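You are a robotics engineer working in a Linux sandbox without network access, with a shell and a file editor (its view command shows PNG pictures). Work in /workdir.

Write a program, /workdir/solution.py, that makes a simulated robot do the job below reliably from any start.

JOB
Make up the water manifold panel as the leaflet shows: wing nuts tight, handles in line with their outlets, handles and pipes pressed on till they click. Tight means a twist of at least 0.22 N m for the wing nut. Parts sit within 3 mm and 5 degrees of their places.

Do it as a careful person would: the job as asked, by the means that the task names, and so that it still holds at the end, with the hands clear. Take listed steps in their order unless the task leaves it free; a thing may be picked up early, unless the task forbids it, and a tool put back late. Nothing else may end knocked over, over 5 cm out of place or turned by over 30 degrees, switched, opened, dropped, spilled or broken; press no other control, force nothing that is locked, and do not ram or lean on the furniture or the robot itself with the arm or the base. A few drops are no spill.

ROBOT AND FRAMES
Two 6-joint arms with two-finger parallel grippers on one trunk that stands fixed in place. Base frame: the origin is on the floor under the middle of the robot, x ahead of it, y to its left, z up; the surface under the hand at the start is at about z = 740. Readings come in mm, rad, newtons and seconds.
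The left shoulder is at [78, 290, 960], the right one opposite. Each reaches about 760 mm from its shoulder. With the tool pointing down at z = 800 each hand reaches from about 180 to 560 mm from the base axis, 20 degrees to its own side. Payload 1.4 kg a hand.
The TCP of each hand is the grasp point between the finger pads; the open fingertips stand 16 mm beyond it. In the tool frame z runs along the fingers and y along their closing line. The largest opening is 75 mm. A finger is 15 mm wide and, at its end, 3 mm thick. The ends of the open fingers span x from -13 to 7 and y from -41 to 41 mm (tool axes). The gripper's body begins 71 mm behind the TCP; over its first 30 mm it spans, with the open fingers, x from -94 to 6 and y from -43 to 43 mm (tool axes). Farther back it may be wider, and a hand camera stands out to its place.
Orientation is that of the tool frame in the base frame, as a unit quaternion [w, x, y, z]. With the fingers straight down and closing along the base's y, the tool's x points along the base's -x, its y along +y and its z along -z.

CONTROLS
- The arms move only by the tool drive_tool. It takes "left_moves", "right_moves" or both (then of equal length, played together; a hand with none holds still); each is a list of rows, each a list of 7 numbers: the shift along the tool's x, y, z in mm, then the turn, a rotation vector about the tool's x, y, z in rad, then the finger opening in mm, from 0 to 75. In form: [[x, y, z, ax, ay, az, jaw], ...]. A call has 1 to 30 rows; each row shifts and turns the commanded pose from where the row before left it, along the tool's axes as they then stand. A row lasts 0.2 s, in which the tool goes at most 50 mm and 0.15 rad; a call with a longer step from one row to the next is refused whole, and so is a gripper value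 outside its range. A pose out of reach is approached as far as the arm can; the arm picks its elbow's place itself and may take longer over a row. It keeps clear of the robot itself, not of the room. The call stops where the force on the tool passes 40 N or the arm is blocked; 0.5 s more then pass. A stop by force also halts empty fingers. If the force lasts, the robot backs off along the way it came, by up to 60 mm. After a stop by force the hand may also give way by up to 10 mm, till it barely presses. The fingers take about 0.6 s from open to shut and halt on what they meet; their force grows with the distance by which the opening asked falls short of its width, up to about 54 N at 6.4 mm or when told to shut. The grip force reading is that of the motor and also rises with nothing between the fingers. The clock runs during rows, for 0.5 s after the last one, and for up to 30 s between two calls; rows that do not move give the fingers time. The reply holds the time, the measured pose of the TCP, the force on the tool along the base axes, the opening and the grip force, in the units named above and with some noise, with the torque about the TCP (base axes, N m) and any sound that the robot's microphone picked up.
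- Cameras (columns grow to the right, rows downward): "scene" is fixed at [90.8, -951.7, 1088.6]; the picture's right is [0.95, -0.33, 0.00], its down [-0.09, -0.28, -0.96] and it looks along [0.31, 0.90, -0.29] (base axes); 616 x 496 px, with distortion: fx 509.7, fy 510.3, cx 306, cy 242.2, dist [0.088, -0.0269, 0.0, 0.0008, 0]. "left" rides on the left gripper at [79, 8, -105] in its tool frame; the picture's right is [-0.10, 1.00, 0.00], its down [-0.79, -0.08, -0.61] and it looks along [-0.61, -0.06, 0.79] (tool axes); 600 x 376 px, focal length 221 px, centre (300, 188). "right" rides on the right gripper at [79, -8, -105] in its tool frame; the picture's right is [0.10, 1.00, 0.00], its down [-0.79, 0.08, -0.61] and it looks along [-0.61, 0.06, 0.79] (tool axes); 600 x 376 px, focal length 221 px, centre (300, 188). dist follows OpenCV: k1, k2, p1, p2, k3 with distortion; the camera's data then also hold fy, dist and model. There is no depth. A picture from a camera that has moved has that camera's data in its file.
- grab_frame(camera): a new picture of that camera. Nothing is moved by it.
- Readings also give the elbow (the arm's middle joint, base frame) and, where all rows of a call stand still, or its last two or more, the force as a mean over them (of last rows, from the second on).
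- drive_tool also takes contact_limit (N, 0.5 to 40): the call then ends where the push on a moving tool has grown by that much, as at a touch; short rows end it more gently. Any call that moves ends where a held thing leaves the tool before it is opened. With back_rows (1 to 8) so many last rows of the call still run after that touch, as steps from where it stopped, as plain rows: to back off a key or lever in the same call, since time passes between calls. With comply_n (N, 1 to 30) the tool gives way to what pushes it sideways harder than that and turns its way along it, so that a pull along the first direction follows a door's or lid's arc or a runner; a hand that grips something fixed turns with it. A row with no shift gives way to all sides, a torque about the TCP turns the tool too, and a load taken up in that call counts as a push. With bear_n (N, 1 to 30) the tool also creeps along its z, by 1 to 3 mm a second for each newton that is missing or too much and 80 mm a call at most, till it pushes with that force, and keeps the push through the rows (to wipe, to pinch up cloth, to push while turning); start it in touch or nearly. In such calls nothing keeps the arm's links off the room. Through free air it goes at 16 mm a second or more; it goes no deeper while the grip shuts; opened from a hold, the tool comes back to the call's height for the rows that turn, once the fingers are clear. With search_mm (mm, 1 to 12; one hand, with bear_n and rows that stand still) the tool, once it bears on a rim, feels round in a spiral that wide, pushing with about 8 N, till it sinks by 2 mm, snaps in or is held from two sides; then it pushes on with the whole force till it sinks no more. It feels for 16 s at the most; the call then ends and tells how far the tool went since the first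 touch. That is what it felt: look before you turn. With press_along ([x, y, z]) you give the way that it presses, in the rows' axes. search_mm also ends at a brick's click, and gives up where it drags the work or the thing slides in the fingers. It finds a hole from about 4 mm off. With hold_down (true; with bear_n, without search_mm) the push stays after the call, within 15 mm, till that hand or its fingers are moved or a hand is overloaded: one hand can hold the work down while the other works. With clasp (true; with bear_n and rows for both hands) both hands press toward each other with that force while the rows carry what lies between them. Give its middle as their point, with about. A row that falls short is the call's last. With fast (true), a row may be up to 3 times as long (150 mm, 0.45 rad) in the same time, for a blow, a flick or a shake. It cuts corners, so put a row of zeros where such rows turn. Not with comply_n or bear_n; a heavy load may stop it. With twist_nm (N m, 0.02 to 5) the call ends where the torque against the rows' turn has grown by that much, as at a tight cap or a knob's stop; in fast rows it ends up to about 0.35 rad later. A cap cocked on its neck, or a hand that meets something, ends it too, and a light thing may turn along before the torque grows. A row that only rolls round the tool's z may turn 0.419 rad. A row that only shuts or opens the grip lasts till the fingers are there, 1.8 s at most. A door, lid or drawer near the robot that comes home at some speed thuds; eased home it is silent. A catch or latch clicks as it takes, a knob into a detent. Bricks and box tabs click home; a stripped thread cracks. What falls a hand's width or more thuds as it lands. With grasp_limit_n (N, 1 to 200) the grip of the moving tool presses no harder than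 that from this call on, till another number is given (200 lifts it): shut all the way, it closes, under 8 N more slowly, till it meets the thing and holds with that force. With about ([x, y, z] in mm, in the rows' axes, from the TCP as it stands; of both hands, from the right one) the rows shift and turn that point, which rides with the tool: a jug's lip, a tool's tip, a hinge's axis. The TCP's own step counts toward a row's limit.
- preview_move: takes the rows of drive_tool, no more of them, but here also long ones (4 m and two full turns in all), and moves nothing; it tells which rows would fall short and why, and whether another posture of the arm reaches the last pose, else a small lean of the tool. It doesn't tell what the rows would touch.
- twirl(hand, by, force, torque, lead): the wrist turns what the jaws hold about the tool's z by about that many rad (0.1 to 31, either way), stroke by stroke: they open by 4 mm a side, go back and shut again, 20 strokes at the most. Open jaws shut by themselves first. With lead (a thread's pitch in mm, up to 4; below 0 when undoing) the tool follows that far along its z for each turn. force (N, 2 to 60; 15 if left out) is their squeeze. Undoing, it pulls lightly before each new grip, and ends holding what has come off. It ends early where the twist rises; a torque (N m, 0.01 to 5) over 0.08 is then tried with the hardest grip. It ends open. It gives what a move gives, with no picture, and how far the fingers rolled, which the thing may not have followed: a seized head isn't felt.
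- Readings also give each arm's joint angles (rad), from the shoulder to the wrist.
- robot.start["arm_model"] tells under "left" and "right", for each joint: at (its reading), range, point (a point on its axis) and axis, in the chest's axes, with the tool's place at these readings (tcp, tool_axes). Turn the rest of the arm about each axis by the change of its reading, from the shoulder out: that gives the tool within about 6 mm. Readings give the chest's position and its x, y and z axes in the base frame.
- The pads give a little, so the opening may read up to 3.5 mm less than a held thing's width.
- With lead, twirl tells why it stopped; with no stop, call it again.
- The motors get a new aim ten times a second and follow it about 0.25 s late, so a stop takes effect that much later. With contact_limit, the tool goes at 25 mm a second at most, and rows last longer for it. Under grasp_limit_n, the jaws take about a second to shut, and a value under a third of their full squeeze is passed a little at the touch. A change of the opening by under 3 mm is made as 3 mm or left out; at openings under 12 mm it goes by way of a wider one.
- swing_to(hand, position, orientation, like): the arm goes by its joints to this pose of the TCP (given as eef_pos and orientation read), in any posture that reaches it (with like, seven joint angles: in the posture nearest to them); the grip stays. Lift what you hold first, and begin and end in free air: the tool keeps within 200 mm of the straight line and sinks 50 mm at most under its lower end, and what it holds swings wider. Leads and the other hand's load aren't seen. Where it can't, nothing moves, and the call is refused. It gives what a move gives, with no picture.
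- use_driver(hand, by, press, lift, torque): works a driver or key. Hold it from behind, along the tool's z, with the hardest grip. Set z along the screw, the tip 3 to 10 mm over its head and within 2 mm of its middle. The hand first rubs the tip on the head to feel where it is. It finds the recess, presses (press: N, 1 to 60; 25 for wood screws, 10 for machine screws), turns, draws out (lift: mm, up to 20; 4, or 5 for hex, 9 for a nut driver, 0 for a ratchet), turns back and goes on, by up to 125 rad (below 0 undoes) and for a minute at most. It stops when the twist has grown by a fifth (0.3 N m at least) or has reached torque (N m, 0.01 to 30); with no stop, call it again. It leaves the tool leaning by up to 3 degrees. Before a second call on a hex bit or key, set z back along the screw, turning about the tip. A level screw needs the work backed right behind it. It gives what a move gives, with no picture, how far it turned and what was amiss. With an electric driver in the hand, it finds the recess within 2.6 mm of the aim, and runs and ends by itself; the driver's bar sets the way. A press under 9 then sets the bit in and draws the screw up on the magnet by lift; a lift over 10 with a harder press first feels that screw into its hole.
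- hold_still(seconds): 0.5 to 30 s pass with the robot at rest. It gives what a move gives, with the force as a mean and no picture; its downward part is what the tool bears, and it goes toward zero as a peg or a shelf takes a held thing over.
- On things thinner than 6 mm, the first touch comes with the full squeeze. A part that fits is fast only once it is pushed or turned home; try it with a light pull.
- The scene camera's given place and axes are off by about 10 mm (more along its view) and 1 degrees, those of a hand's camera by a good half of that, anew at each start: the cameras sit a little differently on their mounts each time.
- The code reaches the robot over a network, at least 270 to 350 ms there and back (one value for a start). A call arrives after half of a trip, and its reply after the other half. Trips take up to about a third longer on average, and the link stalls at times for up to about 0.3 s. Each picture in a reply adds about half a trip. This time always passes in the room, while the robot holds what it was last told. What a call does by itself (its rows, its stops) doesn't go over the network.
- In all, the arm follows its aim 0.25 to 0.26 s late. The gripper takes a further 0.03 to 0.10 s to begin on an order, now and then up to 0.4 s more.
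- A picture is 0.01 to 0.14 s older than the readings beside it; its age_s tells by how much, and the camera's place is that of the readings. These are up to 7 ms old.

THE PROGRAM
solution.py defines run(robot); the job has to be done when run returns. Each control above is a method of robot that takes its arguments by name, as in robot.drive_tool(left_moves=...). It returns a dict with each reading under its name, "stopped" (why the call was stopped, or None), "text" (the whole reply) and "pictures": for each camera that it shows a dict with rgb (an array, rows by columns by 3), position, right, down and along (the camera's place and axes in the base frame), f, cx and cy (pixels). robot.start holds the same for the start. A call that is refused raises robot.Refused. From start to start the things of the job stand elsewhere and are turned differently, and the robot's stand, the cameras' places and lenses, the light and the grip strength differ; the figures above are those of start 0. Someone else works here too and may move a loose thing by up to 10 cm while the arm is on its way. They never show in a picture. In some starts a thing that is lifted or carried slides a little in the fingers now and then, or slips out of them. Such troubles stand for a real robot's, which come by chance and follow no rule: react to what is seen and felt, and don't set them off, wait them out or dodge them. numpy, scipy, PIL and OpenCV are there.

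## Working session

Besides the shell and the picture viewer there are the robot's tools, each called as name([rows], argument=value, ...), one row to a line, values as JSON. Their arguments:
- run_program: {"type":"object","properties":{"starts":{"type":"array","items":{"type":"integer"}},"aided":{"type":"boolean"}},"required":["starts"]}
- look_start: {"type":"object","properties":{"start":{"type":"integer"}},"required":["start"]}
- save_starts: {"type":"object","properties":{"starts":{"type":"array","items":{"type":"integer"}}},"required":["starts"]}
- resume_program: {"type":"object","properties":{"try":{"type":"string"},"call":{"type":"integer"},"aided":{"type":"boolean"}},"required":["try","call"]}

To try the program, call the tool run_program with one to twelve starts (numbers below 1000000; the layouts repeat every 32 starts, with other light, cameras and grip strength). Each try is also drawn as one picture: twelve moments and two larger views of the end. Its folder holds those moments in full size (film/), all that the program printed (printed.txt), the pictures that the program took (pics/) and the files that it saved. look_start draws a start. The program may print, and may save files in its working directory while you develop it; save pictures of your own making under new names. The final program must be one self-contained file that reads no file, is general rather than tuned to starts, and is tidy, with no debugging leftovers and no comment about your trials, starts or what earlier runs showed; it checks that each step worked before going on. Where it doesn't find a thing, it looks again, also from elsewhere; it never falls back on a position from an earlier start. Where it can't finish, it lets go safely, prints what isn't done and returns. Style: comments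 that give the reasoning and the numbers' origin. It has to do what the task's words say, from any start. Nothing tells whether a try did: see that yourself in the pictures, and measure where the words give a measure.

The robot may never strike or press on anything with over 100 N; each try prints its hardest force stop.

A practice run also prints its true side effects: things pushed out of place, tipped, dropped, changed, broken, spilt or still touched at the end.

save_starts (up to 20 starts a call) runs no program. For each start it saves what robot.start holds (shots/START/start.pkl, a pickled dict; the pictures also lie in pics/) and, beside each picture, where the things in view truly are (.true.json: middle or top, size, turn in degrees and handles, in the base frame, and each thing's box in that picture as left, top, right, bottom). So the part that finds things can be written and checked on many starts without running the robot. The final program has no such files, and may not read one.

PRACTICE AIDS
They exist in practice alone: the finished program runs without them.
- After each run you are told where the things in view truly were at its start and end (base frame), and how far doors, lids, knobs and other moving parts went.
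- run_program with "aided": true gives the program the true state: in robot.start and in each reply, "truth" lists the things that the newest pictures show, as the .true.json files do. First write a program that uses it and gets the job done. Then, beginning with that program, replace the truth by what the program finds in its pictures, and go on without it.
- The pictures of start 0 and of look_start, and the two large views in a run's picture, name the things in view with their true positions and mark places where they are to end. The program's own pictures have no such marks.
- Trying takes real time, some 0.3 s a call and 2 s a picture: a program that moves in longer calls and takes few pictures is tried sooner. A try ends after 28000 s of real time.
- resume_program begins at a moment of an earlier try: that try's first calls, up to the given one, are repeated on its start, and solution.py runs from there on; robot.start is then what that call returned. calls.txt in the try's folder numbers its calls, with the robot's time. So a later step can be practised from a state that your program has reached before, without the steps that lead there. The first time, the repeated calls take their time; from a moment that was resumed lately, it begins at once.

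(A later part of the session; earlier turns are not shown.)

```bash
cd /workdir; cat src/job.py
```

```text
# ---------------------------------------------------------------- the job

def seat_at(x, y, z):
    return pose(None, [x, y, z])


class Job(Hands):
    """The leaflet's steps. A part counts as fitted, and gets its seat, only once a picture shows it there."""
    SIDE = {RED: 1, BLUE: -1}   # each manifold's outlets rest on the strip of its colour
    THREAD_Z = 58               # a nut slips this low over the stud's plain tip, by the pictures
    SNUG_Z = BAR_Z + 12.8       # and meets the bar here
    NUT_CLEAR = 50              # the opening that leaves 6 mm beside the wings' tips
    # By how much a part may seem to be off its seat: across and in height in mm, tilt and turn in degrees.
    # They leave room for my own errors within the job's 3 mm and 5 degrees; a nut is only on its way there.
    LIMITS = {'manifold': (2.3, 1.2, 1.8, 2), 'bar': (2, 1.3, 2.3, 4), 'nut': (2, 4.5, 10, 181)}
    TWIST = 0.58                # N m as read: the job's 0.22, up to 0.15 of the wrist's friction, and 0.2 to be sure

    def free(self, seats, part):
        """Those of the seats on which no other part of its kind is."""
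        taken = [carry(inv(self.panel.T), other.middle[None])[0] for other in self.parts
                 if other.kind is part.kind and other is not part and other.local is not None]
        return [seat for seat in seats if all(np.linalg.norm((seat[:3, 3] - p)[:2]) > 15 for p in taken)]

    def check(self, part, seat, glance=True):
        """Demands that the part lies on its seat; unless the last glance shows that, it is seen from two more sides."""
        def right():
            off, *angles = self.miss(part, seat)
            misses = [np.linalg.norm(off[:2]), abs(off[2]), *np.abs(angles)]
            return np.less(misses, self.LIMITS[part.name.split()[1]]).all()

        part.seat = None
        if not glance or part.misses or not right():
            part.loosen(part.doubt(0.03, 0.03, 1, 1))
            for view in self.inspect(part.middle, 30 + part.shape.radius / 2, watch=part):
                self.expect(part, view)
        if part.misses or not right():
            raise Trouble('the %s is not right on its seat' % part.name)
        part.seat = seat

    def check_again(self, part):
        self.check(part, part.seat, False)

    def unclamped(self):
        """The fitted manifolds and bars that nothing holds down yet, so that a knock may unseat them."""
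        bars, nuts = ([part for part in parts if part.seat is not None] for parts in (self.bars, self.nuts))
        manifolds = [part for part in self.manifolds[RED] + self.manifolds[BLUE] if part.seat is not None and not bars]
        return manifolds + [bar for bar in bars if all(nut.seat[1, 3] * bar.seat[1, 3] < 0 for nut in nuts)]

    def set_aside(self, part):
        places = self.stops(part)
        route = self.route(part, moved(places, 0.5 * UP), 30, 3 * (places[:, 2, 2] < 0.9))
        stop = inv(self.tray.T) @ [route.target, route.settled]
        self.take(route)
        self.set_down(route.arm, *stop)

    def clear_way(self):
        """Moves small parts aside that lie on the panel, or so near it that they are hard to reach once it is built."""
        built = [Ghost(self.manifolds[colour][0].shape, seat_at(side * SEAT_X, 0, SEAT_Z), self.panel)
                 for colour, side in self.SIDE.items()]
        built += [Ghost(self.nuts[0].shape, seat_at(0, y, self.THREAD_Z), self.panel) for y in (STUD_Y, -STUD_Y)]
        manifolds = self.manifolds[RED] + self.manifolds[BLUE]

        def pick_cost(part, but=(), more=()):
            return min(cost for arm in self.arms for cost, _ in picks(
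                arm, self.relief(arm.other.parked, but, more), self.relief(arm.other.parked, [part, *but], more), part))

        for part in self.loose():
            outside = (abs(carry(inv(self.panel.T), part.middle[None])[0, :2]) - [130, 135]).max()
            if part not in manifolds and outside < 80:
                self.review(part)
                now = pick_cost(part)
                if now >= NEVER and pick_cost(part, manifolds) < NEVER:   # it is free once the manifolds have gone
                    continue
                if outside < 0 or pick_cost(part, manifolds, built) > min(now + 3, 6):
                    self.set_aside(part)

    def fit_manifold(self, part):
        self.clear_way()
        # 8 mm over its seat the round body is still 2 mm clear of the saddles' posts.
        arm, seat = self.bring(part, [seat_at(self.SIDE[part.colour] * SEAT_X, 0, SEAT_Z)], 40)
        self.offer(arm, seat, 8)
        self.enter(arm, seat, 8, 6.8)
        self.let_go(arm, self.panel.T @ seat, self.panel, 0.01, 0.015, 1, 1)
        self.check(part, seat)

    def fit_bar(self, part):
        mouth = STUD_TOP - BAR_Z
        arm, seat = self.bring(part, self.free([seat_at(0, y, BAR_Z) for y in (STUD_Y, -STUD_Y)], part), mouth + 24)
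        self.offer(arm, seat, mouth)
        for depth in 7.5, 17:   # a first, short try tips it little in the fingers if it misses the stud
            self.enter(arm, seat, mouth, depth)
        # Its hole has 1 mm of play. It keeps inward till it is below the fence's top, 7.5 mm
        # up, then outward to pass the manifolds' collars, which stand 3.9 mm above the seat.
        for height, outward in (4.5, -1.5), (-1.5, 2.5):
            place = self.panel.T @ moved(seat, outward * np.sign(seat[1, 3]) * Y)
            arm.settle(self.over(arm, place, height), 1.3)
        self.let_go(arm, self.panel.T @ seat, self.panel, 0.02, 0.04, 0.7, 1.2)
        self.check(part, seat, False)   # from its end, a bar that has tipped up looks much like a level one

    def start_nut(self, part):
        mouth = STUD_TOP - self.THREAD_Z
        self.review(part)
        studs = self.free([seat_at(0, y, self.THREAD_Z) for y in (STUD_Y, -STUD_Y)], part)
        for stud in studs:   # if it has caught the thread after all, a pull would lift the panel
            off = self.miss(part, stud)[0]
            if np.linalg.norm(off[:2]) < 4 and off[2] < 4:
                return self.check(part, moved(stud, min(off[2], 0) * UP), False)
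        seats = [stud @ pose(spin(Z, a)) for stud in studs for a in np.radians(range(0, 180, 15))]
        arm, seat = self.bring(part, seats, mouth + 24)
        self.offer(arm, seat, mouth)
        if any(bar.misses >= 2 and bar.seat[1, 3] * seat[1, 3] > 0 for bar in self.bars):
            raise Trouble('I do not see the clamp bar under the wing nut')
        self.enter(arm, seat, mouth, 4.3)
        self.let_go(arm, self.panel.T @ seat, self.panel, 0.15, 0.03, 0.5, 1.2)
        self.check(part, seat)

    def on_stud(self, nut, turn=0):
        """The nut's pose, set true on its stud and turned clockwise so far along the thread of 1 mm pitch."""
        L = inv(self.panel.T) @ nut.T
        yaw, height = np.arctan2(L[1, 0], L[0, 0]) - turn, L[2, 3] - turn / 2 / np.pi
        return self.panel.T @ pose(spin(Z, yaw), [*nut.seat[:2, 3], height])

    def to_go(self, nut):
        return (inv(self.panel.T) @ nut.T)[2, 3] - self.SNUG_Z

    def watch_nut(self, arm, nut):
        self.expect(nut, self.look(arm, nut, (0.3, 0.02, 0.5, 1), (0, 0.6, -0.6, 1.2, -1.2, 1.6)))

    def plan_stroke(self, nut, snug):
        """The arm, the grip and the turns of the longest stroke about the stud, leaning if it is far."""
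        turns, kind, plans = np.arange(25) * 0.135, nut.kind, []
        # The fingers' ends keep 1.5 mm over the bar, or they would shut on it too: near it they take the hub higher up.
        ends = carry(kind.grips, skin(kind.width)[:, None, SKIN[:, 2] > 9])[..., 2].min(-1)
        grips = moved(kind.grips, (1.2 - self.to_go(nut) - ends).clip(0, 5)[..., None] * Z)
        T = np.array([self.on_stud(nut, turn) for turn in turns])[:, None, None] @ grips
        for arm in self.arms:
            costs = pose_costs(arm, self.relief(arm.other.parked, [nut]), T, self.NUT_CLEAR, 20).reshape(len(turns), -1)
            able = np.cumprod(costs < NEVER, 0)
            count = able.sum(0)
            worth = turns[1] * count - 0.3 * (costs * able).sum(0) / count.clip(1)
            worth -= 0.1 * np.repeat(kind.depth - 8, len(kind.same))
            # Under a strong twist the pads slip off the wings' tips, while on the hub the wings catch them.
            worth -= 0.6 * snug * np.repeat(kind.by_tips, len(kind.same)) + 0.3 * (arm is not self.nearest(nut.middle))
            if nut.stalls:   # another kind of grip tells best whether it was the nut that stopped the last one
                worth -= 2 * np.repeat(kind.width == kind.width[nut.way], len(kind.same))
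            worth -= NEVER * (count < 4)
            k = worth.argmax()
            plans.append((worth[k], arm, k // len(kind.same), grips.reshape(-1, 4, 4)[k], turns[1:count[k]]))
        worth, *plan = max(plans, key=lambda plan: plan[0])
        if worth < -NEVER / 2:
            raise Trouble('no hand can turn the wing nut')
        return plan

    def stroke(self, nut, snug):
        """Turns the nut by one stroke; tells whether the twist ended it.

        The robot's stop only notices a twist that grows, so near the end I turn by 0.3 rad
        or so at a time, which adds about 0.15 N m, and read the twist myself."""
        for _ in range(3):   # the nut may have lagged behind the last stroke
            arm, way, grip, turns = self.plan_stroke(nut, snug)
            planned = self.on_stud(nut)
            self.park(arm.other)
            arm.jaw = self.NUT_CLEAR
            arm.go(backed(planned @ grip, 20), self.relief(arm.other.column))
            self.watch_nut(arm, nut)
            if apart(self.on_stud(nut), planned)[1] < 0.2:
                break
        else:
            raise Trouble('I am not sure how the wing nut stands')
        arm.settle(self.on_stud(nut) @ grip, 2.5)
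        arm.grip(0)
        if not nut.kind.suits(way, arm.opening):
            raise Trouble('the grip on the wing nut reads %.1f mm' % arm.opening)
        nut.way, start, hold = way, arm.T, inv(self.on_stud(nut)) @ arm.T
        curve, twist, stopped = [self.on_stud(nut, turn) @ hold for turn in turns], 0, None
        nut.peaks.append(0)
        while curve and twist < self.TWIST and not stopped:
            count = len(curve) if not snug else 3 if twist < 0.3 else 2
            stopped, curve = arm.follow(curve[:count], twist_nm=self.TWIST if snug else 0.45), curve[count:]
            twist = arm.reply[arm.hand + '_ft_torque'][2]
            nut.twists.append(twist)
            nut.peaks[-1] = max(nut.peaks[-1], twist)
        stalled = twist >= self.TWIST or 'torque' in str(stopped)
        turned = (0.5 - rotvec(arm.T[:3, :3] @ start[:3, :3].T)[2]) % (2 * np.pi) - 0.5
        nut.lay(self.on_stud(nut, turned), self.panel, 0.1, 0.01, 0.3, 0.4)
        self.panel.loosen(spread(Z, 0.004, 0, 0.7, 0))
        for part in self.bars + self.manifolds[RED] + self.manifolds[BLUE]:   # till clamped, they shift in their play
            part.loosen(part.doubt(0.004, 0, 0.6, 0))
        arm.relax()
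        arm.grip(self.NUT_CLEAR)
        arm.loosen(1)
        arm.line(backed(arm.T, 28), 9, 3 if stalled else 1)
        if stalled:
            self.watch_nut(arm, nut)
        return stalled

    def tighten(self, nut):
        """It is tight when it bears the full twist and lies on the bar.

        Its twist builds up over a radian or more; one that comes all at once may be the hand meeting something.
        Leaning pads may slip before the full twist: then less of a margin will do, if stroke after stroke shows it."""
        for _ in range(45):
            if nut.stalls == 3:   # each further one would add to the strain on the thread
                raise Trouble('the wing nut jams above the bar')
            snug = nut.stalls > 0 or self.to_go(nut) < 1.8   # a stroke goes 0.5 mm, and I see its height to about 1
            nut.stalls = nut.stalls + 1 if self.stroke(nut, snug) else 0
            sure = nut.stalls > 1 or nut.stalls and max(nut.twists[-4:-1], default=0) > 0.27
            sure = sure or min(nut.peaks[-2:]) > 0.47 or min(nut.peaks[-3:]) > 0.41
            if snug and sure and self.to_go(nut) < 0.5 + max(nut.stalls, 1):
                nut.tight = True
                return
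        raise Trouble('the wing nut does not get tight')

    def fit_nut(self, nut):
        if nut.seat is None or nut.misses >= 2:
            nut.seat = None
            self.start_nut(nut)
        self.tighten(nut)

    def start_on(self, part, x, z, mouth, *how):
        """Sets a part loosely on a branch of the manifold of its colour."""
        manifold, = self.manifolds[part.colour]
        x0, y0 = (inv(self.panel.T) @ manifold.T)[:2, 3]   # it has a millimetre or two of play in its saddles
        seats = [seat_at(x0 + self.SIDE[part.colour] * x, y0 + y, SEAT_Z + z) for y in BRANCHES]
        arm, seat = self.bring(part, self.free(seats, part), mouth + 24)
        self.offer(arm, seat, mouth)
        self.enter(arm, seat, mouth, *how)
        return arm, seat

    def press(self, arm, local, place, depth):
        """Pushes straight down, by so many mm at most; tells whether it clicked."""
        with suppress(Trouble):   # a stop by force only ends the push
            self.lower(arm, local, place, -depth, 7, 45, 0)
        self.panel.loosen(spread(Z, 0.004, 0, 0.7, 0))
        return 'snap' in arm.sounds

    def press_home(self, arm, seat):
        """Presses the held part on till it clicks. Then it is fast: a pull would take the panel along."""
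        part = arm.held
        part.presses += 1
        if self.press(arm, part.local, self.panel.T @ seat, 8):
            part.seat = seat
        self.let_go(arm, self.panel.T @ seat, self.panel, 0.08, 0.015, 0.5, 1.2)
        # The pads slide at about 25 N, and a click may take more. A bare push may turn a handle,
        # so that is first gripped anew.
        if part.seat is None and (part.presses > 1 or not part.kind.small):
            self.press_on_top(part, seat)
        if part.seat is None:
            raise Trouble('the %s has not clicked' % part.name)

    def press_on_top(self, part, seat):
        """Pushes a part that stands loose on its seat on the middle of its top, with the shut fingers' lowest point."""
        R = tool(*DICE.uniform([-np.pi, 0, -np.pi], [np.pi, 1.3, np.pi], (5000, 3)).T)
        tips = np.outer(1 - 4.5 * (6 * R[:, 2, 0]).clip(-1, 1), X) + FINGER[0, 0] * Z   # their end is 9 mm wide
        T = poses(R, carry(part.T, part.shape.corners.max(0)[None] * Z) - np.einsum('nij,nj->ni', R, tips))
        costs = np.array([pose_costs(arm, self.relief(arm.other.parked), moved(T, 6 * UP), 0, 25) +
                          pose_costs(arm, self.relief(arm.other.parked, [part]), moved(T, -4 * UP), 0, 25)
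                          for arm in self.arms])
        costs += 6 * R[:, 2, 0].clip(0) * part.kind.small   # on the fingers' sloping edge a handle rolls away
        if costs.min() >= NEVER:
            return
        arm, T = self.arms[costs.min(1).argmin()], T[costs.min(0).argmin()]
        local, arm.sounds = inv(T) @ part.T, ''
        self.park(arm.other)
        arm.go(moved(T, 25 * UP), self.relief(arm.other.column))
        arm.grip(0)
        part.lay(self.panel.T @ moved(seat, self.miss(part, seat)[0]), self.panel, 0.05, 0.01, 0.5, 0.8)
        view = self.expect(part, self.look(arm, part))
        if part.kind.small and (abs(self.miss(part, seat)[2]) > 2.5 or (view.share(part) or 0) < self.SURE):
            raise Trouble('the %s has turned out of line' % part.name)
        arm.line_up(moved(part.T @ inv(local), 5 * UP))
        if self.press(arm, local, part.T, 13):   # the tips sink some way into a pipe's mouth
            part.seat = seat
        arm.relax()
        arm.loosen(1)
        arm.line(moved(arm.T, 30 * UP), 9, 3)
        self.expect(part, self.look(arm, part))

    def fit_handle(self, part):
        """Once clicked it can't be turned, so it is pressed only when it is seen in line."""
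        stem = STEM_X, STEM_FOOT, STEM_TOP - STEM_FOOT, 3.5
        arm, seat = self.start_on(part, *stem)
        if lean_of(arm.T) > 0.8 and 'snap' not in arm.sounds:   # the stem keeps it upright for a steeper grip
            self.let_go(arm, self.panel.T @ moved(seat, 2 * UP), self.panel, 0.15, 0.03, 0.7, 1.5)
            arm, seat = self.start_on(part, *stem)
        for _ in range(5):
            shift, _, turn = self.miss(part, seat)
            if abs(turn) < 1.4 or 'snap' in arm.sounds:
                return self.press_home(arm, seat)
            arm.settle(self.over(arm, self.panel.T @ seat, shift[2]), 1.6)
            arm.loosen(1)
            self.expect(part, self.look(arm))
        raise Trouble('the %s does not come into line' % part.name)

    def fit_pipe(self, part):
        """It is pressed only once it is 7 mm deep: for the first 4 it may still hang on the socket's chamfer.

        Seen from the side, only its width tells how far off it is, so it may seem to lie up to 9 mm aside."""
        self.press_home(*self.start_on(part, SOCKET_X, SOCKET_TOP - SOCKET_DEPTH, SOCKET_DEPTH, 7, 9))

    def look_over(self):
        """A last look from two sides. What has clicked can't be taken off again, so a miss is only reported."""
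        for part in self.parts:
            part.misses = 0
        self.inspect(self.panel.T[:3, 3], 160)

    def to_do(self):
        """The first of the leaflet's steps that is not done, and the parts that it still lacks."""
        if not self.surveyed:
            return lambda _: self.survey(), [self.tray]
        missed = [part for part in self.unclamped() if part.misses >= 2]
        if missed:
            return self.check_again, missed
        far, near = (RED, BLUE) if self.panel.T[0, 0] > 0 else (BLUE, RED)   # in this order, so as not to reach over
        steps = ((self.fit_manifold, self.manifolds[far] + self.manifolds[near]),
                 (self.fit_bar, self.bars),
                 (self.fit_nut, self.nuts),
                 (self.fit_handle, self.handles[far] + self.handles[near]),
                 (self.fit_pipe, self.pipes[far] + self.pipes[near]))
        for step, parts in steps:
            parts = [part for part in parts if part.seat is None or part in self.nuts and not part.tight]
            if parts:
                return step, parts
        return None, []

    def attempt(self, step, *args):
        """Tells whether the step worked; it begins by clearing up if the one before did not."""
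        try:
            if self.troubled:
                self.recover()
            step(*args)
            self.troubled = False
        except (Trouble, self.robot.Refused) as trouble:
            print('Trouble:', trouble)
            self.troubled = True
        return not self.troubled

    def build(self):
        """Works till all is done, or till the parts of a step have given trouble 15 times each."""
        troubles = Counter()
        while True:
            step, parts = self.to_do()
            part = min(parts, key=lambda part: troubles[part], default=None)   # taking another first may free it
            if part is None or troubles[part] >= 15:
                break
            if not self.attempt(step, part):
                troubles[part] += 3 if part.local is None else 1   # to search the whole bench in vain counts more
        if step is None:
            self.attempt(self.look_over)
        for _ in range(4):
            if all(self.attempt(self.park, arm) for arm in self.arms):
                break


def run(robot):
    job = Job(robot)
    job.build()
    undone = Counter(part.name + ' not fitted' for part in job.parts if part.seat is None)
    undone += Counter(part.name + ' gone from its seat' for part in job.parts
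                      if part.seat is not None and part.misses >= 2)
    undone += Counter('wing nut not tight' for nut in job.nuts if not nut.tight)
    lacks = ', '.join('%d x %s' % (count, what) for what, count in undone.items())
    print('Not done: ' + lacks if undone else 'The panel is made up.')
```

```bash
cd /workdir; cat src/find.py; cat exp/debug.py; cat exp/full.py; cat tools/lg.py
```

```text
# ---------------------------------------------------------------- finding things

def colour_mask(view, colour):
    a, b = np.moveaxis(tint(cv2.GaussianBlur(view.rgb, (0, 0), 0.7) * view.limb.balance), -1, 0)
    return {RED: (a > 0.17) & (a > 0.9 * b), BLUE: (b < -0.13) & (a < -0.02), WOOD: b > 0.1}[colour]


def blobs(mask, least):
    count, labels, stats, _ = cv2.connectedComponentsWithStats(mask.astype('u1'))
    return [np.argwhere(labels == k)[:, ::-1].astype(float) for k in range(1, count) if stats[k, 4] >= least]


def ground(view, uv, z):
    """Where the pixels' rays meet a level plane."""
    C = view.limb.camera
    rays = view.rays(uv) @ C[:3, :3].T
    return C[:3, 3] + rays * (z - C[2, 3]) / np.minimum(rays[..., 2:], -0.05)


def find_strips(view):
    """The middles of the panel's hot and cold strips: two parallel 150 x 26 mm patches, 216 mm apart."""
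    strips = {}
    for colour in (RED, BLUE):
        strips[colour] = []
        for uv in blobs(colour_mask(view, colour), 80):
            corners = cv2.boxPoints(cv2.minAreaRect(ground(view, uv, BOARD_Z + 4)[:, :2].astype('f4')))
            short, long = sorted([corners[1] - corners[0], corners[2] - corners[1]], key=np.linalg.norm)
            sizes = np.linalg.norm([long, short], axis=1)
            if 115 < sizes[0] < 200 and 15 < sizes[1] < 50 and view.inside(uv, 1).all():
                strips[colour].append((np.append(corners.mean(0), BOARD_Z + 4), np.append(unit(long), 0)))
    pairs = [(abs(np.linalg.norm(a - b) - 216) / 55 + abs(u @ unit(a - b)) / 0.3 + abs(v @ unit(a - b)) / 0.3, a, b)
             for a, u in strips[RED] for b, v in strips[BLUE]]
    misfit, hot, cold = min(pairs, key=lambda pair: pair[0], default=(9, None, None))
    return (hot, cold) if misfit < 1.8 else None


def pin(world, view, thing, local, seen, sigma):
    """Draws points of a thing toward the lines of sight through where they seem to be."""
    limb = view.limb
    sights = unit(carry(inv(limb.camera), np.array(seen)))
    A, J, miss = thing.jacobian() - limb.jacobian(camera=True), [], []
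    for p, sight in zip(carry(thing.T, np.array(local, float)), sights @ limb.camera[:3, :3].T):
        across = np.eye(3) - np.outer(sight, sight)
        J.append(np.c_[np.cross(p, across), across] @ A)
        miss.append(across @ (limb.camera[:3, 3] - p))
    world.measure(np.vstack(J), np.concatenate(miss), sigma)


def slopes(rgb):
    """The picture's gradients as a tensor (uu, uv, vv) of trace 1, and how much of an edge each pixel is."""
    smooth = cv2.GaussianBlur(rgb, (0, 0), 0.7)
    u, v = (cv2.Sobel(smooth, cv2.CV_32F, *order, scale=1 / 8) for order in ((1, 0), (0, 1)))
    tensor = np.array([u * u, u * v, v * v]).sum(3)
    size = tensor[0] + tensor[2] + 1e-6
    return tensor / size, size / (size + (2 + 0.025 * smooth.sum(2)) ** 2), size / cv2.dilate(size, None)


def clues(views, things, stuff, points):
    """How much the pictures show at each point that known things don't explain: that colour, or for greys any edges."""
    total, count = np.zeros((2,) + points.shape[:-1])
    for view in views:
        C, size = view.camera, view.size // 4
        uv = np.mgrid[:size[1], :size[0]][::-1].reshape(2, -1).T * 4 + 1.5
        _, seen, normal, _ = cast(things + view.fingers, C[:3, 3], view.rays(uv) @ C[:3, :3].T)
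        seen, upward = seen.reshape(size[::-1]).astype('u1'), normal[:, 2].reshape(size[::-1]) > 0.9
        if stuff in (RED, BLUE):
            sign, known = colour_mask(view, stuff), np.isin(seen, (stuff, HAND))
        elif stuff == WOOD:
            sign, known = colour_mask(view, stuff), seen != NONE
        else:
            sign = slopes(view.floats)[1] ** 2
            known = (seen != NONE) & ~(np.isin(seen, (MAT, WOOD)) & upward) | (cv2.dilate(seen, None) != seen)
            if stuff == BLACK:   # at least its sides are darker than the mat
                sign *= 0.3 + (cv2.erode(view.floats.sum(2), np.ones((5, 5))) < 0.6 * view.light)
        known = cv2.dilate(known.astype('u1'), None)
        p = carry(inv(C), points)
        uv = view.project(p)
        inside = view.inside(uv, 4) & (p[..., 2] > 40)
        u, v = np.moveaxis(np.rint(uv).astype(int) * inside[..., None], -1, 0)
        weight = inside * (known[v // 4, u // 4] == 0) * (250 / np.linalg.norm(p, axis=-1)) ** 4
        total, count = total + weight * sign[v, u], count + weight
    return total / (count + 0.1)


class Pattern:
    """A shape's visible edges as seen from all sides, so that many poses can be tried at once."""
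    SIDES, SAMPLES = 260, 56

    def __init__(self, shape):
        self.shape, self.own = shape, shape.stuff[0]
        k = np.arange(self.SIDES) + 0.5
        z, a = 1 - 2 * k / self.SIDES, k * np.pi * (3 - 5 ** 0.5)
        self.sides = np.c_[np.sqrt(1 - z * z) * np.cos(a), np.sqrt(1 - z * z) * np.sin(a), z]
        self.rows, self.length = np.zeros((self.SIDES, self.SAMPLES, 7), 'f4'), np.zeros(self.SIDES)

    def _learn(self, side):
        shape = self.shape
        eye = shape.middle + self.sides[side] * (170 + shape.radius)
        p, run = np.moveaxis(shape.edges[shape.outline(eye), :2], 1, 0)
        across = np.cross(run, unit(p - eye))
        length = np.linalg.norm(across, axis=1) + 1e-9
        step = 0.5 * across / length[:, None]
        rays = unit(np.vstack([p, p - step, p + step]) - eye)
        depth, stuff, normal = (a.reshape(3, len(p), -1) for a in shape.cast(eye, rays))
        border, crease = (stuff[1] != stuff[2])[:, 0], (normal[1] * normal[2]).sum(1) < 0.5
        weight = length * np.where(border, 1, 0.3 * crease) * (depth[0, :, 0] > np.linalg.norm(p - eye, axis=1) - 0.5)
        # Edges that lie behind one another count once.
        flat, shown = np.cross(p, self.sides[side])[weight > 0], weight[weight > 0]
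        overlap = np.exp(-cdist(flat, flat, 'sqeuclidean').clip(0, 60) / 3)
        weight[weight > 0] /= (overlap @ shown / np.sqrt(3 * np.pi)).clip(1)
        weight = np.cumsum(weight)
        inner = (stuff[1:] == self.own)[..., 0]
        rows = np.c_[p, run * np.where(inner[1], -1, 1)[:, None], border & inner.any(0)]
        self.rows[side] = rows[np.searchsorted(weight, (np.arange(self.SAMPLES) + 0.5) / self.SAMPLES * weight[-1])]
        self.length[side] = weight[-1]

    def seen_from(self, eyes):
        """For each eye: samples (point, way along the edge, whether the own stuff ends there) and their length."""
        side = ((eyes - self.shape.middle) @ self.sides.T).argmax(1)
        for k in np.unique(side[self.length[side] == 0]):
            self._learn(k)
        return self.rows[side], self.length[side]


class Patch:
    """The piece of a picture round a point, as tables of how well an edge of each direction fits at each pixel."""
    WAYS, WIDTHS = 16, (3.5, 2.2, 1.3, 0.7)

    def __init__(self, view, pattern, point, reach, things):
        self.pattern, self.from_base = pattern, inv(view.camera)
        p = carry(self.from_base, point[None])[0]
        self.distance = np.linalg.norm(p)
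        pixels = view.f * self.distance / p[2] ** 2   # to the mm, at the most
        scale = min(1, 70 / (pixels * pattern.shape.radius))
        half = int((pattern.shape.radius + reach) * pixels * scale) + 6
        self.f, self.centre = view.f * scale, (view.centre - view.project(p)) * scale + half
        grid = np.mgrid[:2 * half + 1, :2 * half + 1][::-1].transpose(1, 2, 0)
        uv = ((grid - self.centre) / scale + view.centre).astype('f4')
        rgb = cv2.GaussianBlur(view.floats, (0, 0), 0.5 / scale) if scale < 0.8 else view.floats
        rgb = cv2.remap(rgb, uv, None, cv2.INTER_CUBIC, borderMode=cv2.BORDER_REPLICATE).clip(0)
        tensor, edge, ridge = slopes(rgb)
        # A pose is neither right nor wrong where something hides the point's level,
        # or where known things show edges or the part's own stuff.
        C, coarse = view.camera, uv[::3, ::3]
        rays = view.rays(coarse.reshape(-1, 2)) @ C[:3, :3].T
        depth, stuff, normal, _ = cast(things + view.fingers, C[:3, 3], rays)
        hidden = (np.minimum(depth, 1e4) * rays[:, 2] + C[2, 3] > point[2] + 4) & (depth < self.distance + 10)
        cell = ((grid + 1) // 3).clip(0, len(coarse) - 1) @ [1, len(coarse)]
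        hidden = (hidden | np.isin(stuff, (HAND, pattern.own))).astype('u1')[cell]
        faces = (2 * stuff + (normal[:, 2] > 0.7)).astype('u1')[cell]
        known = cv2.dilate(hidden, None) | cv2.morphologyEx(faces, cv2.MORPH_GRADIENT, np.ones((4, 4)))
        self.open = (known == 0) & view.inside(uv)
        self.open[[0, -1]] = self.open[:, [0, -1]] = False
        usual = np.array(TINTS[pattern.own], 'f4')
        rgb = cv2.GaussianBlur(rgb, (0, 0), 0.7)
        off = (tint(rgb * view.limb.balance) - usual[:2]) / usual[2:] * (1 - gloom(rgb) * (pattern.own == BLACK))
        suits = (0.08 + np.exp(-0.5 * (off ** 2).sum(2))).clip(0, 0.5) / 0.5
        if pattern.own == BLACK:   # even its shiny top is seldom much lighter than the mat
            suits *= np.interp(rgb.sum(2) / view.light, [1.2, 1.7], [1, 0.2])
        tables = []
        for a in np.arange(self.WAYS) * 2 * np.pi / self.WAYS:
            c, s = np.cos(a), np.sin(a)
            plain = edge * ridge ** 0.5 * (tensor[0] * c * c + 2 * tensor[1] * c * s + tensor[2] * s * s) ** 4
            inner, outer = (np.roll(suits, (k * round(2.2 * s), k * round(2.2 * c)), (0, 1)) for k in (1, -1))
            tables += [plain, plain * inner * (1 - 0.6 * outer ** 2 * (pattern.own in (RED, BLUE)))]
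        tables = np.stack(tables, -1).astype('f4')
        self.tables = [cv2.GaussianBlur(cv2.dilate(tables, np.ones((2 * int(w) + 1,) * 2)), (0, 0), 0.5 + w / 2.5)
                       for w in self.WIDTHS]

    def match(self, T, level):
        """For each pose: the mean fit of its edges where they are in sight, and their length in mm."""
        A = (self.from_base @ T).astype('f4')
        rows, length = self.pattern.seen_from(-np.einsum('nji,nj->ni', A[:, :3, :3], A[:, :3, 3]))
        p, run = carry(A, rows[..., :3]), rows[..., 3:6] @ A[:, :3, :3].transpose(0, 2, 1)
        flat = p[..., :2] / np.maximum(p[..., 2:], 1)
        run = run[..., :2] - flat * run[..., 2:]
        way = np.rint(np.arctan2(-run[..., 0], run[..., 1]) * (self.WAYS / 2 / np.pi)).astype('i4') % self.WAYS
        u, v = np.moveaxis(np.rint(flat * self.f + self.centre).astype('i4').clip(0, len(self.open) - 1), -1, 0)
        seen = self.open[v, u]
        fit = self.tables[level][v, u, 2 * way + rows[..., 6].astype('i4')]
        return (fit * seen).sum(1) / seen.sum(1).clip(1), length * seen.mean(1)


class Search:
    """Finds a part's pose near a point: random poses, the best of them varied in ever smaller steps."""
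    CHANCE = 0.2   # the fit that edges reach by luck
    # For each round: the level of sharpness, how many poses are kept, and how many copies of each are tried.
    ROUNDS = (0, 90, 20), (1, 50, 30), (1, 30, 40), (2, 20, 50), (2, 14, 60), (3, 10, 80), (3, 6, 80)

    def __init__(self, views, kind, point, reach, things):
        self.kind, self.point, self.reach, self.relief = kind, point, reach, Relief(things)
        patches = []
        for view in views:
            p = carry(inv(view.camera), point[None])[0]
            if p[2] > 50 and view.inside(view.project(p), 4):
                patches.append((np.linalg.norm(p) ** 2 / p[2], view))
        nearest = sorted(patches, key=lambda pair: pair[0])[:4]
        patches = [Patch(view, kind.pattern, point, reach, things) for _, view in nearest]
        self.patches = sorted(patches, key=lambda patch: -patch.open.mean() * patch.f / patch.distance)[:3]

    def rests(self, T):
        """From 0 to 1: how well each pose lies on what is there, neither hovering nor sunk in it."""
        shape = self.kind.shape
        outer, inner = (carry(T.astype('f4'), shape.middle + size * (shape.hull - shape.middle)) for size in (1, 0.6))
        hovers = (outer[..., 2] - self.relief.top(outer, 2)).min(1)
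        sunk = (self.relief.top(inner) - inner[..., 2]).max(1)
        return 1 / (1 + (np.maximum(hovers - 2, sunk - 2).clip(0) / 4) ** 2)

    def merit(self, T, level):
        matches = (patch.match(T, level) for patch in self.patches)
        return self.rests(T) * sum((fit - self.CHANCE) * length for fit, length in matches)

    def share(self, T):
        fit, length = np.array([patch.match(T[None], 2) for patch in self.patches]).reshape(-1, 2).T
        # A glimpse proves little: so many mm of edge have to be in sight.
        enough = 4 * self.kind.shape.radius + (45 if self.kind.pattern.own in (RED, BLUE) else 110)
        return self.rests(T[None])[0] * fit @ length / max(length.sum(), enough)

    def _vary(self, T, free, size):
        """Copies of poses, turned about the vertical and shifted; the free ones in all six ways."""
        shape = self.kind.shape
        step = DICE.normal(size=(len(T), 6)) * size * DICE.uniform(0.3, 1.3, (len(T), 1))
        step[:, [0, 1, 5]] *= np.where(free[:, None], 1, [0, 0, 0.15])
        R, middle = rot(step[:, :3] * 1.3 / shape.radius) @ T[:, :3, :3], carry(T, shape.middle[None])[:, 0]
        return poses(R, middle + step[:, 3:] - R @ shape.middle)

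    def refine(self, T, free):
        """The best pose that these lead to, and whether it is a free one."""
        pixel = min(patch.distance / patch.f for patch in self.patches)
        for level, keep, brood in self.ROUNDS:
            # A free pose has more ways to fit by luck, so it counts less.
            order = np.argsort(-self.merit(T, level) * np.where(free, 0.9, 1))
            # Blurred, a small part fits about as well whichever way its hole faces, so the best of each way stay in.
            facing = (T[order, :3, 2] @ np.r_[np.eye(3), -np.eye(3)].T).argmax(1)
            each_way = [order[facing == k][:keep // 4] for k in range(6 * self.kind.small)]
            best = np.unique(np.concatenate([order[:keep]] + each_way))
            T, free = T[best], free[best]
            young = self._vary(np.repeat(T, brood, 0), np.repeat(free, brood), 0.9 * Patch.WIDTHS[level] * pixel)
            young[::brood] = T
            T = young[self.merit(young, level).reshape(-1, brood).argmax(1) + brood * np.arange(len(T))]
        best = (self.merit(T, 3) * np.where(free, 0.9, 1)).argmax()
        return T[best], free[best]

    def lying(self, rests, count=5000):
        """The best pose that lies on what is there: in one of its rests, or at any tilt where the ground has a step."""
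        shape, relief = self.kind.shape, self.relief
        xy = self.point[:2] + DICE.normal(size=(count, 2)) * self.reach / 2.2
        R = spin(UP, DICE.uniform(0, 2 * np.pi, count)) @ np.array(rests)[DICE.integers(len(rests), size=count), :3, :3]
        heights = relief.top(xy[:200] + DICE.normal(size=(200, 2)) * min(shape.radius / 3, 8))
        free = (np.ptp(heights) > 5) & (np.arange(count) % 2 == 0)
        R = rot(DICE.normal(size=(count, 3)) * [1, 1, 0] * min(12 / shape.radius, 0.5) * free[:, None]) @ R
        p = (shape.hull - shape.middle).astype('f4') @ R.transpose(0, 2, 1).astype('f4')
        z = (relief.top(xy[:, None] + 0.88 * p[..., :2]) - p[..., 2]).max(1)
        return self.refine(poses(R, np.c_[xy, z] - R @ shape.middle), free)

# ---- development only
import pickle, time, os, sys, traceback, copy
np.set_printoptions(suppress=True, linewidth=200, precision=2)
LOG = dict(views=[], calls=[]); T0 = time.time(); NCALL = [0]; VERBOSE = [0]; START = [None]; BENCH = [None]
def say(*a):
    s = '[%d %.0fs] ' % (NCALL[0], time.time() - T0) + ' '.join(str(x) for x in a)
    open('trace.txt', 'a').write(s + '\n')
def err(A, B):
    return np.r_[A[:3, 3] - B[:3, 3], np.degrees(rotvec(A[:3, :3] @ B[:3, :3].T))].round(1)
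class Spy:
    def __init__(s, r): s.r = r; s.start = r.start; s.Refused = r.Refused; s.truth = r.start.get('truth')
    def __getattr__(s, n):
        f = getattr(s.r, n)
        def g(**k):
            NCALL[0] += 1; out = f(**k)
            if out.get('truth'): s.truth = out['truth']
            LOG['calls'].append((NCALL[0], n, k, {a: b for a, b in out.items() if a not in ('pictures', 'text')}))
            if n != 'grab_frame':
                h = k.get('hand') or ('left' if 'left_moves' in k else 'right')
                extra = [l for l in out['text'].split('\n') if not l.startswith(('time', 'left', 'right', 'chest', 'stopped')) and 'so far' not in l]
                if VERBOSE[0] or out['stopped'] or extra:
                    say('   ', len(k.get(h + '_moves', [])), {a: b for a, b in k.items() if 'moves' not in a}, out.get(h + '_eef_pos'), 'F', out.get(h + '_mean force', out.get(h + '_force')), 'M', out.get(h + '_ft_torque'), 'o', out.get(h + '_opening'), (out['stopped'] or '')[:80], extra or '')
            return out
        return g
def state(b):
    m = b.world.members
    return dict(P=b.world.P.copy(), m=[{k: (('ref', m.index(v)) if any(v is x for x in m) else v) for k, v in t.__dict__.items()
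        if k in ('local', 'carrier', 'error', 'q', 'q_seen', 'load', 'balance', 'aim', 'jaw', 'held', 'mount', 'seat', 'opening', 'way', 'width', 'baulks', 'stops', 'presses', 'home', 'trim', 'misses', 'tight', 'stalls', 'twists', 'peaks')} for t in m], leaflet=b.leaflet.local.copy())
def restore(b, s):
    if 'leaflet' in s: b.leaflet.local = s['leaflet']
    m = b.world.members; b.world.P = s['P'].copy() if 'P' in s else b.world.P
    for t, d in zip(m, s['m']):
        for k, v in d.items():
            if k not in ('opening',): setattr(t, k, m[v[1]] if isinstance(v, tuple) and len(v) and isinstance(v[0], str) and v[0] == 'ref' else v)
        if 'opening' in d: t.set(t.q, d['opening'])
def mark(b, name):
    say('MARK', name); pickle.dump(dict(state(b), call=NCALL[0], start=START[0]), open('mark_%s.pkl' % name, 'wb'))
def short(t): return ''.join(w[:3] for w in t.name.split()[:2])
def hook(cls, name):
    def deco(g):
        f = getattr(cls, name); setattr(cls, name, lambda s, *a, **k: g(f, s, *a, **k))
    return deco
def log_view(b, v):
    st = state(b); del st['P']; LOG['views'].append(dict(copy.deepcopy(st), call=NCALL[0], hand=v.limb.hand, report={b.world.members.index(t): r for t, r in v.report.items()})); v.index = len(LOG['views']) - 1
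def hooks():
    @hook(Lookout, '__init__')
    def _(f, b, robot): f(b, robot); BENCH[0] = b
    @hook(View, 'anchor')
    def _(f, v, thing):
        f(v, thing); b = BENCH[0]; log_view(b, v); arm = v.limb
        say(' look', v.index, arm.hand[0], ' '.join('%s %.2f' % (short(t), q) for t, (q, n) in v.report.items() if n > 25 and (q < .45 and t.name != 'fingers' or t is arm.held or t is b.panel or t is WATCH[0])), *[f(b, arm) for f in NOTE])
    @hook(Lookout, 'look')
    def _(f, b, arm, watch=None, *a, **k): WATCH[0] = watch; return f(b, arm, watch, *a, **k)
    @hook(Search, 'share')
    def _(f, s, T):
        q = f(s, T); say(' search', s.kind.name, s.point.round(), '->', carry(T, s.kind.shape.middle[None])[0].round(), 'tilt %.0f' % np.degrees(np.arccos(T[2, 2].clip(-1, 1))), '%.2f' % q); return q
    for name in MORE: name()
WATCH = [None]; MORE = []; NOTE = []
def dump(): LOG['start'] = START[0]; pickle.dump(LOG, open('log.pkl', 'wb'))
RUN = run
def run(robot):
    r = Spy(robot); START[0] = robot.start; hooks()
    try: experiment(r)
    except Exception: print(traceback.format_exc()[-300:]); say(traceback.format_exc())
    dump(); print('calls', NCALL[0], 'secs', round(time.time() - T0), 'cpu', round(time.process_time()), 'MB', __import__('resource').getrusage(0).ru_maxrss // 1000)
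def resumed(robot, path, cls):
    s = pickle.load(open(path, 'rb')); now = robot.start; robot.start = START[0] = s['start']; b = cls(robot); restore(b, s); NCALL[0] = s['call']; b.surveyed = True
    return b
def truth(b, word, near):
    c = [t for t in b.robot.truth or [] if word in t['name']]
    if not c: return None
    t = min(c, key=lambda t: np.linalg.norm(np.array(t['centre']) - near)); return t['centre'], t['yaw'], t['tilt']
_print = print; SEAT = [None]; NSTEP = [0]; TROUBLES = []
def rel(b, part):
    """truth of the part in the true panel's frame (middle), yaw and tilt"""
    T = b.robot.truth or []; P = [t for t in T if 'panel' in t['name']]
    if P: b.true_panel = P[0]
    if not hasattr(b, 'true_panel'): return ''
    P = b.true_panel; words = part.name.split(); c = [t for t in T if all(w in t['name'] for w in words)]
    if not c: return ''
    R = spin(UP, np.radians(P['yaw'] + 90)); mine = carry(inv(b.panel.T), part.middle[None])[0]
    f = lambda t: (np.array(t['centre']) - [*P['centre'][:2], 772]) @ R
    t = min(c, key=lambda t: np.linalg.norm(f(t) - mine))
    return 'true-est %s yaw %d tilt %d' % ((f(t) - mine).round(1), (t['yaw'] - P['yaw'] + 90) % 180 - 90, t['tilt']) if np.linalg.norm(f(t) - mine) < 30 else 'true?'
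def ms(b, part, seat): s, t, y = b.miss(part, seat); return '%s t%.1f y%.1f' % (s.round(1), t, y)
def job_hooks():
    global print
    def print(*a):
        say('PRINT', *a); TROUBLES.append(' '.join(map(str, a)).replace('Trouble: ', '')[:70])
    NOTE.append(lambda b, arm: (ms(b, arm.held, SEAT[0]) + ' ' + rel(b, arm.held)) if arm.held is not None and SEAT[0] is not None else rel(b, WATCH[0] or arm.held) if WATCH[0] or arm.held else '')
    @hook(Job, 'attempt')
    def _(f, b, step, *a):
        say('STEP', step.__name__, *[getattr(x, 'name', '') for x in a[:1]]); ok = f(b, step, *a)
        if ok and step.__name__ != 'park': NSTEP[0] += 1; mark(b, '%02d' % NSTEP[0])
        dump()
        if len(TROUBLES) >= MOST[0] or os.path.exists('/workdir/STOP') or os.path.exists('STOP'): raise KeyboardInterrupt
        return ok
    @hook(Hands, 'route')
    def _(f, b, part, *a):
        t = time.time(); r = f(b, part, *a)
        say('ROUTE', part.name, part.middle.round(), 'tilt %.0f cost %.1f' % (np.degrees(np.arccos(part.T[2, 2].clip(-1, 1))), r.cost), r.arm.hand, 'w', part.kind.width[r.way], 'd', part.kind.depth[r.way], 'lean', np.degrees([lean_of(part.T @ r.pick), lean_of(r.target @ r.hold)]).round(), 'goal', r.goal, r.target[:3, 3].round(), '%.0fs' % (time.time() - t)); return r
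    @hook(Hands, 'shove')
    def _(f, b, part): say('SHOVE', part.name, part.middle.round()); f(b, part); say('SHOVED', part.middle.round())
    @hook(Hands, 'take')
    def _(f, b, r): SEAT[0] = None; ROUTE[0] = r; f(b, r); ROUTE[0] = None
    @hook(Arm, 'grip')
    def _(f, a, o):
        r = ROUTE[0]; e = err(a.T, r.part.T @ r.pick) if r and o == 0 else None; f(a, o)
        if e is not None: say(' grip', e, a.opening)
    @hook(Hands, 'offer')
    def _(f, b, arm, seat, mouth): SEAT[0] = seat; f(b, arm, seat, mouth)
    @hook(Arm, 'settle')
    def _(f, a, T, shake=3):
        f(a, T, shake)
        if shake < 2: say(' down' if shake else ' press', ms(BENCH[0], a.held, SEAT[0]) if SEAT[0] is not None and a.held else err(a.T, T), 'push %.0f' % (((a.held.kind.mass if a.held else 0) - a.load) * 9.81), 'F', a.reply.get(a.hand + '_mean force', a.reply[a.hand + '_force']), a.sounds)
        else: say(' settle', a.hand[0], err(a.T, T), 'lead', ((a.lead - a.sag(a.q)) * 1000).round(), *(['trim', (a.trim * np.ones(6) * 1000).round()] if a.load > 0 else []))
    @hook(Arm, 'take_aim')
    def _(f, a):
        T, t = a.T, a.reply['time']; f(a)
        if apart(T, a.T)[0] > 3 or a.reply['time'] == t: say(' AIM moved', err(a.T, T), a.reply['time'] - t)
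    @hook(Job, 'check')
    def _(f, b, part, seat, *a): say('CHECK', part.name, ms(b, part, seat), rel(b, part)); f(b, part, seat, *a)
    @hook(Job, 'plan_stroke')
    def _(f, b, nut, snug):
        p = f(b, nut, snug); PLAN[0] = '%s w%.0f d%.0f lean %.0f plan %.2f' % (p[0].hand[0], nut.kind.width[p[1]], nut.kind.depth[p[1]], np.degrees(lean_of(nut.T @ p[2])), p[3][-1]); return p
    @hook(Job, 'stroke')
    def _(f, b, nut, snug):
        FOLLOW[0] = ''; out = f(b, nut, snug); say('STROKE', PLAN[0], out, 'z %.1f' % (inv(b.panel.T) @ nut.T)[2, 3], FOLLOW[0]); return out
    @hook(Arm, 'follow')
    def _(f, a, way, **how):
        out = f(a, way, **how); FOLLOW[0] += ' %.0fN/%.2f' % (np.linalg.norm(a.reply[a.hand + '_force']), a.reply[a.hand + '_ft_torque'][2]); return out
MOST = [14]; RESUME = [None]; ROUTE = [None]; PLAN = [None]; FOLLOW = ['']
MORE.append(job_hooks)
def experiment(robot):
    try:
        if RESUME[0]: NSTEP[0] = int(RESUME[0][-6:-4]); resumed(robot, RESUME[0], Job).build()
        else: RUN(robot)
    except KeyboardInterrupt: _print('ABORTED')
    finally: _print(len(TROUBLES) - 1, 'troubles:', '; '.join(TROUBLES[:6] + TROUBLES[6:][-2:]))
import sys,os,glob,json; os.chdir('/workdir'); sys.path.insert(0,'tools')
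for f in 'head kin solid shapes world find space arm plan work hands job'.split():
    if os.path.exists(f'src/{f}.py'): exec(compile(open(f'src/{f}.py').read(),f'src/{f}.py','exec'))
exec(open('exp/debug.py').read())
from crops import grid
def say(*a): print(*a)
class Run:
    def __init__(s,name):
        s.dir=(glob.glob(f'runs/{name}')+glob.glob(f'runs/{name}*'))[0]; s.L=pickle.load(open(s.dir+'/log.pkl','rb')); s.start=s.L['start']; s._b=None
        s.pics=[c[0] for c in s.L['calls'] if c[1]=='grab_frame']; s.files=sorted((f for f in glob.glob(s.dir+'/pics/*.png') if not os.path.basename(f).startswith('000')),key=lambda f:int(os.path.basename(f).split('_')[0]))[-len(s.pics):]
    @property
    def b(s):
        if s._b is None: s._b=globals().get('Job',Lookout)(s)
        return s._b
    def picture(s,call):
        f=s.files[s.pics.index(call)]; p=json.load(open(f[:-4]+'.json')); p['rgb']=cv2.imread(f)[...,::-1]; return p
    def view(s,i):
        e=s.L['views'][i]; import copy; restore(s.b,copy.deepcopy(e)); a=s.b.arms[e['hand']=='right']; v=View(a,s.picture(e["call"])); v.anchor(s.b.panel if s.b.tray.local is None else s.b.tray); return v
    def show(s,i,z=3,crop=(170,40,430,230),dots=True):
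        v=s.view(i); im=overlay(s.b.world,v,z,crop=crop,dots=dots); cv2.putText(im,str(i),(3,18),0,.6,(255,255,0),2); return im
def overlay(w,v,s=3,things=None,crop=None,dots=True):
    things=things or [t for t in w.things() if t.name!='palm']
    e=Edges(v,things,3); im=cv2.resize(v.rgb[...,::-1],None,fx=s,fy=s,interpolation=cv2.INTER_CUBIC)
    im=(255*(im/255)**.75).astype('u1')
    if len(e.uv) and dots:
        o,sc=e.pick(np.zeros(len(e.uv)),np.ones(len(e.uv)))
        for u,a,b in zip(e.uv,o,sc): cv2.circle(im,tuple(((u+.5)*s).astype(int)),0 if s<3 else 1,(255,0,255) if abs(a)>1 else (0,255,0) if b>.3 else (0,255,255),-1)
    if crop: im=im[int(crop[1]*s):int(crop[3]*s),int(crop[0]*s):int(crop[2]*s)]
    return im[::-1,::-1].copy()
if __name__=='__main__':
    r=Run(sys.argv[1]); I=eval(sys.argv[2]); k=eval('dict(%s)'%(sys.argv[3] if len(sys.argv)>3 else '')); n=k.pop('n',2)
    cv2.imwrite('view/a.png',grid([r.show(i,**k) for i in I],n))
```

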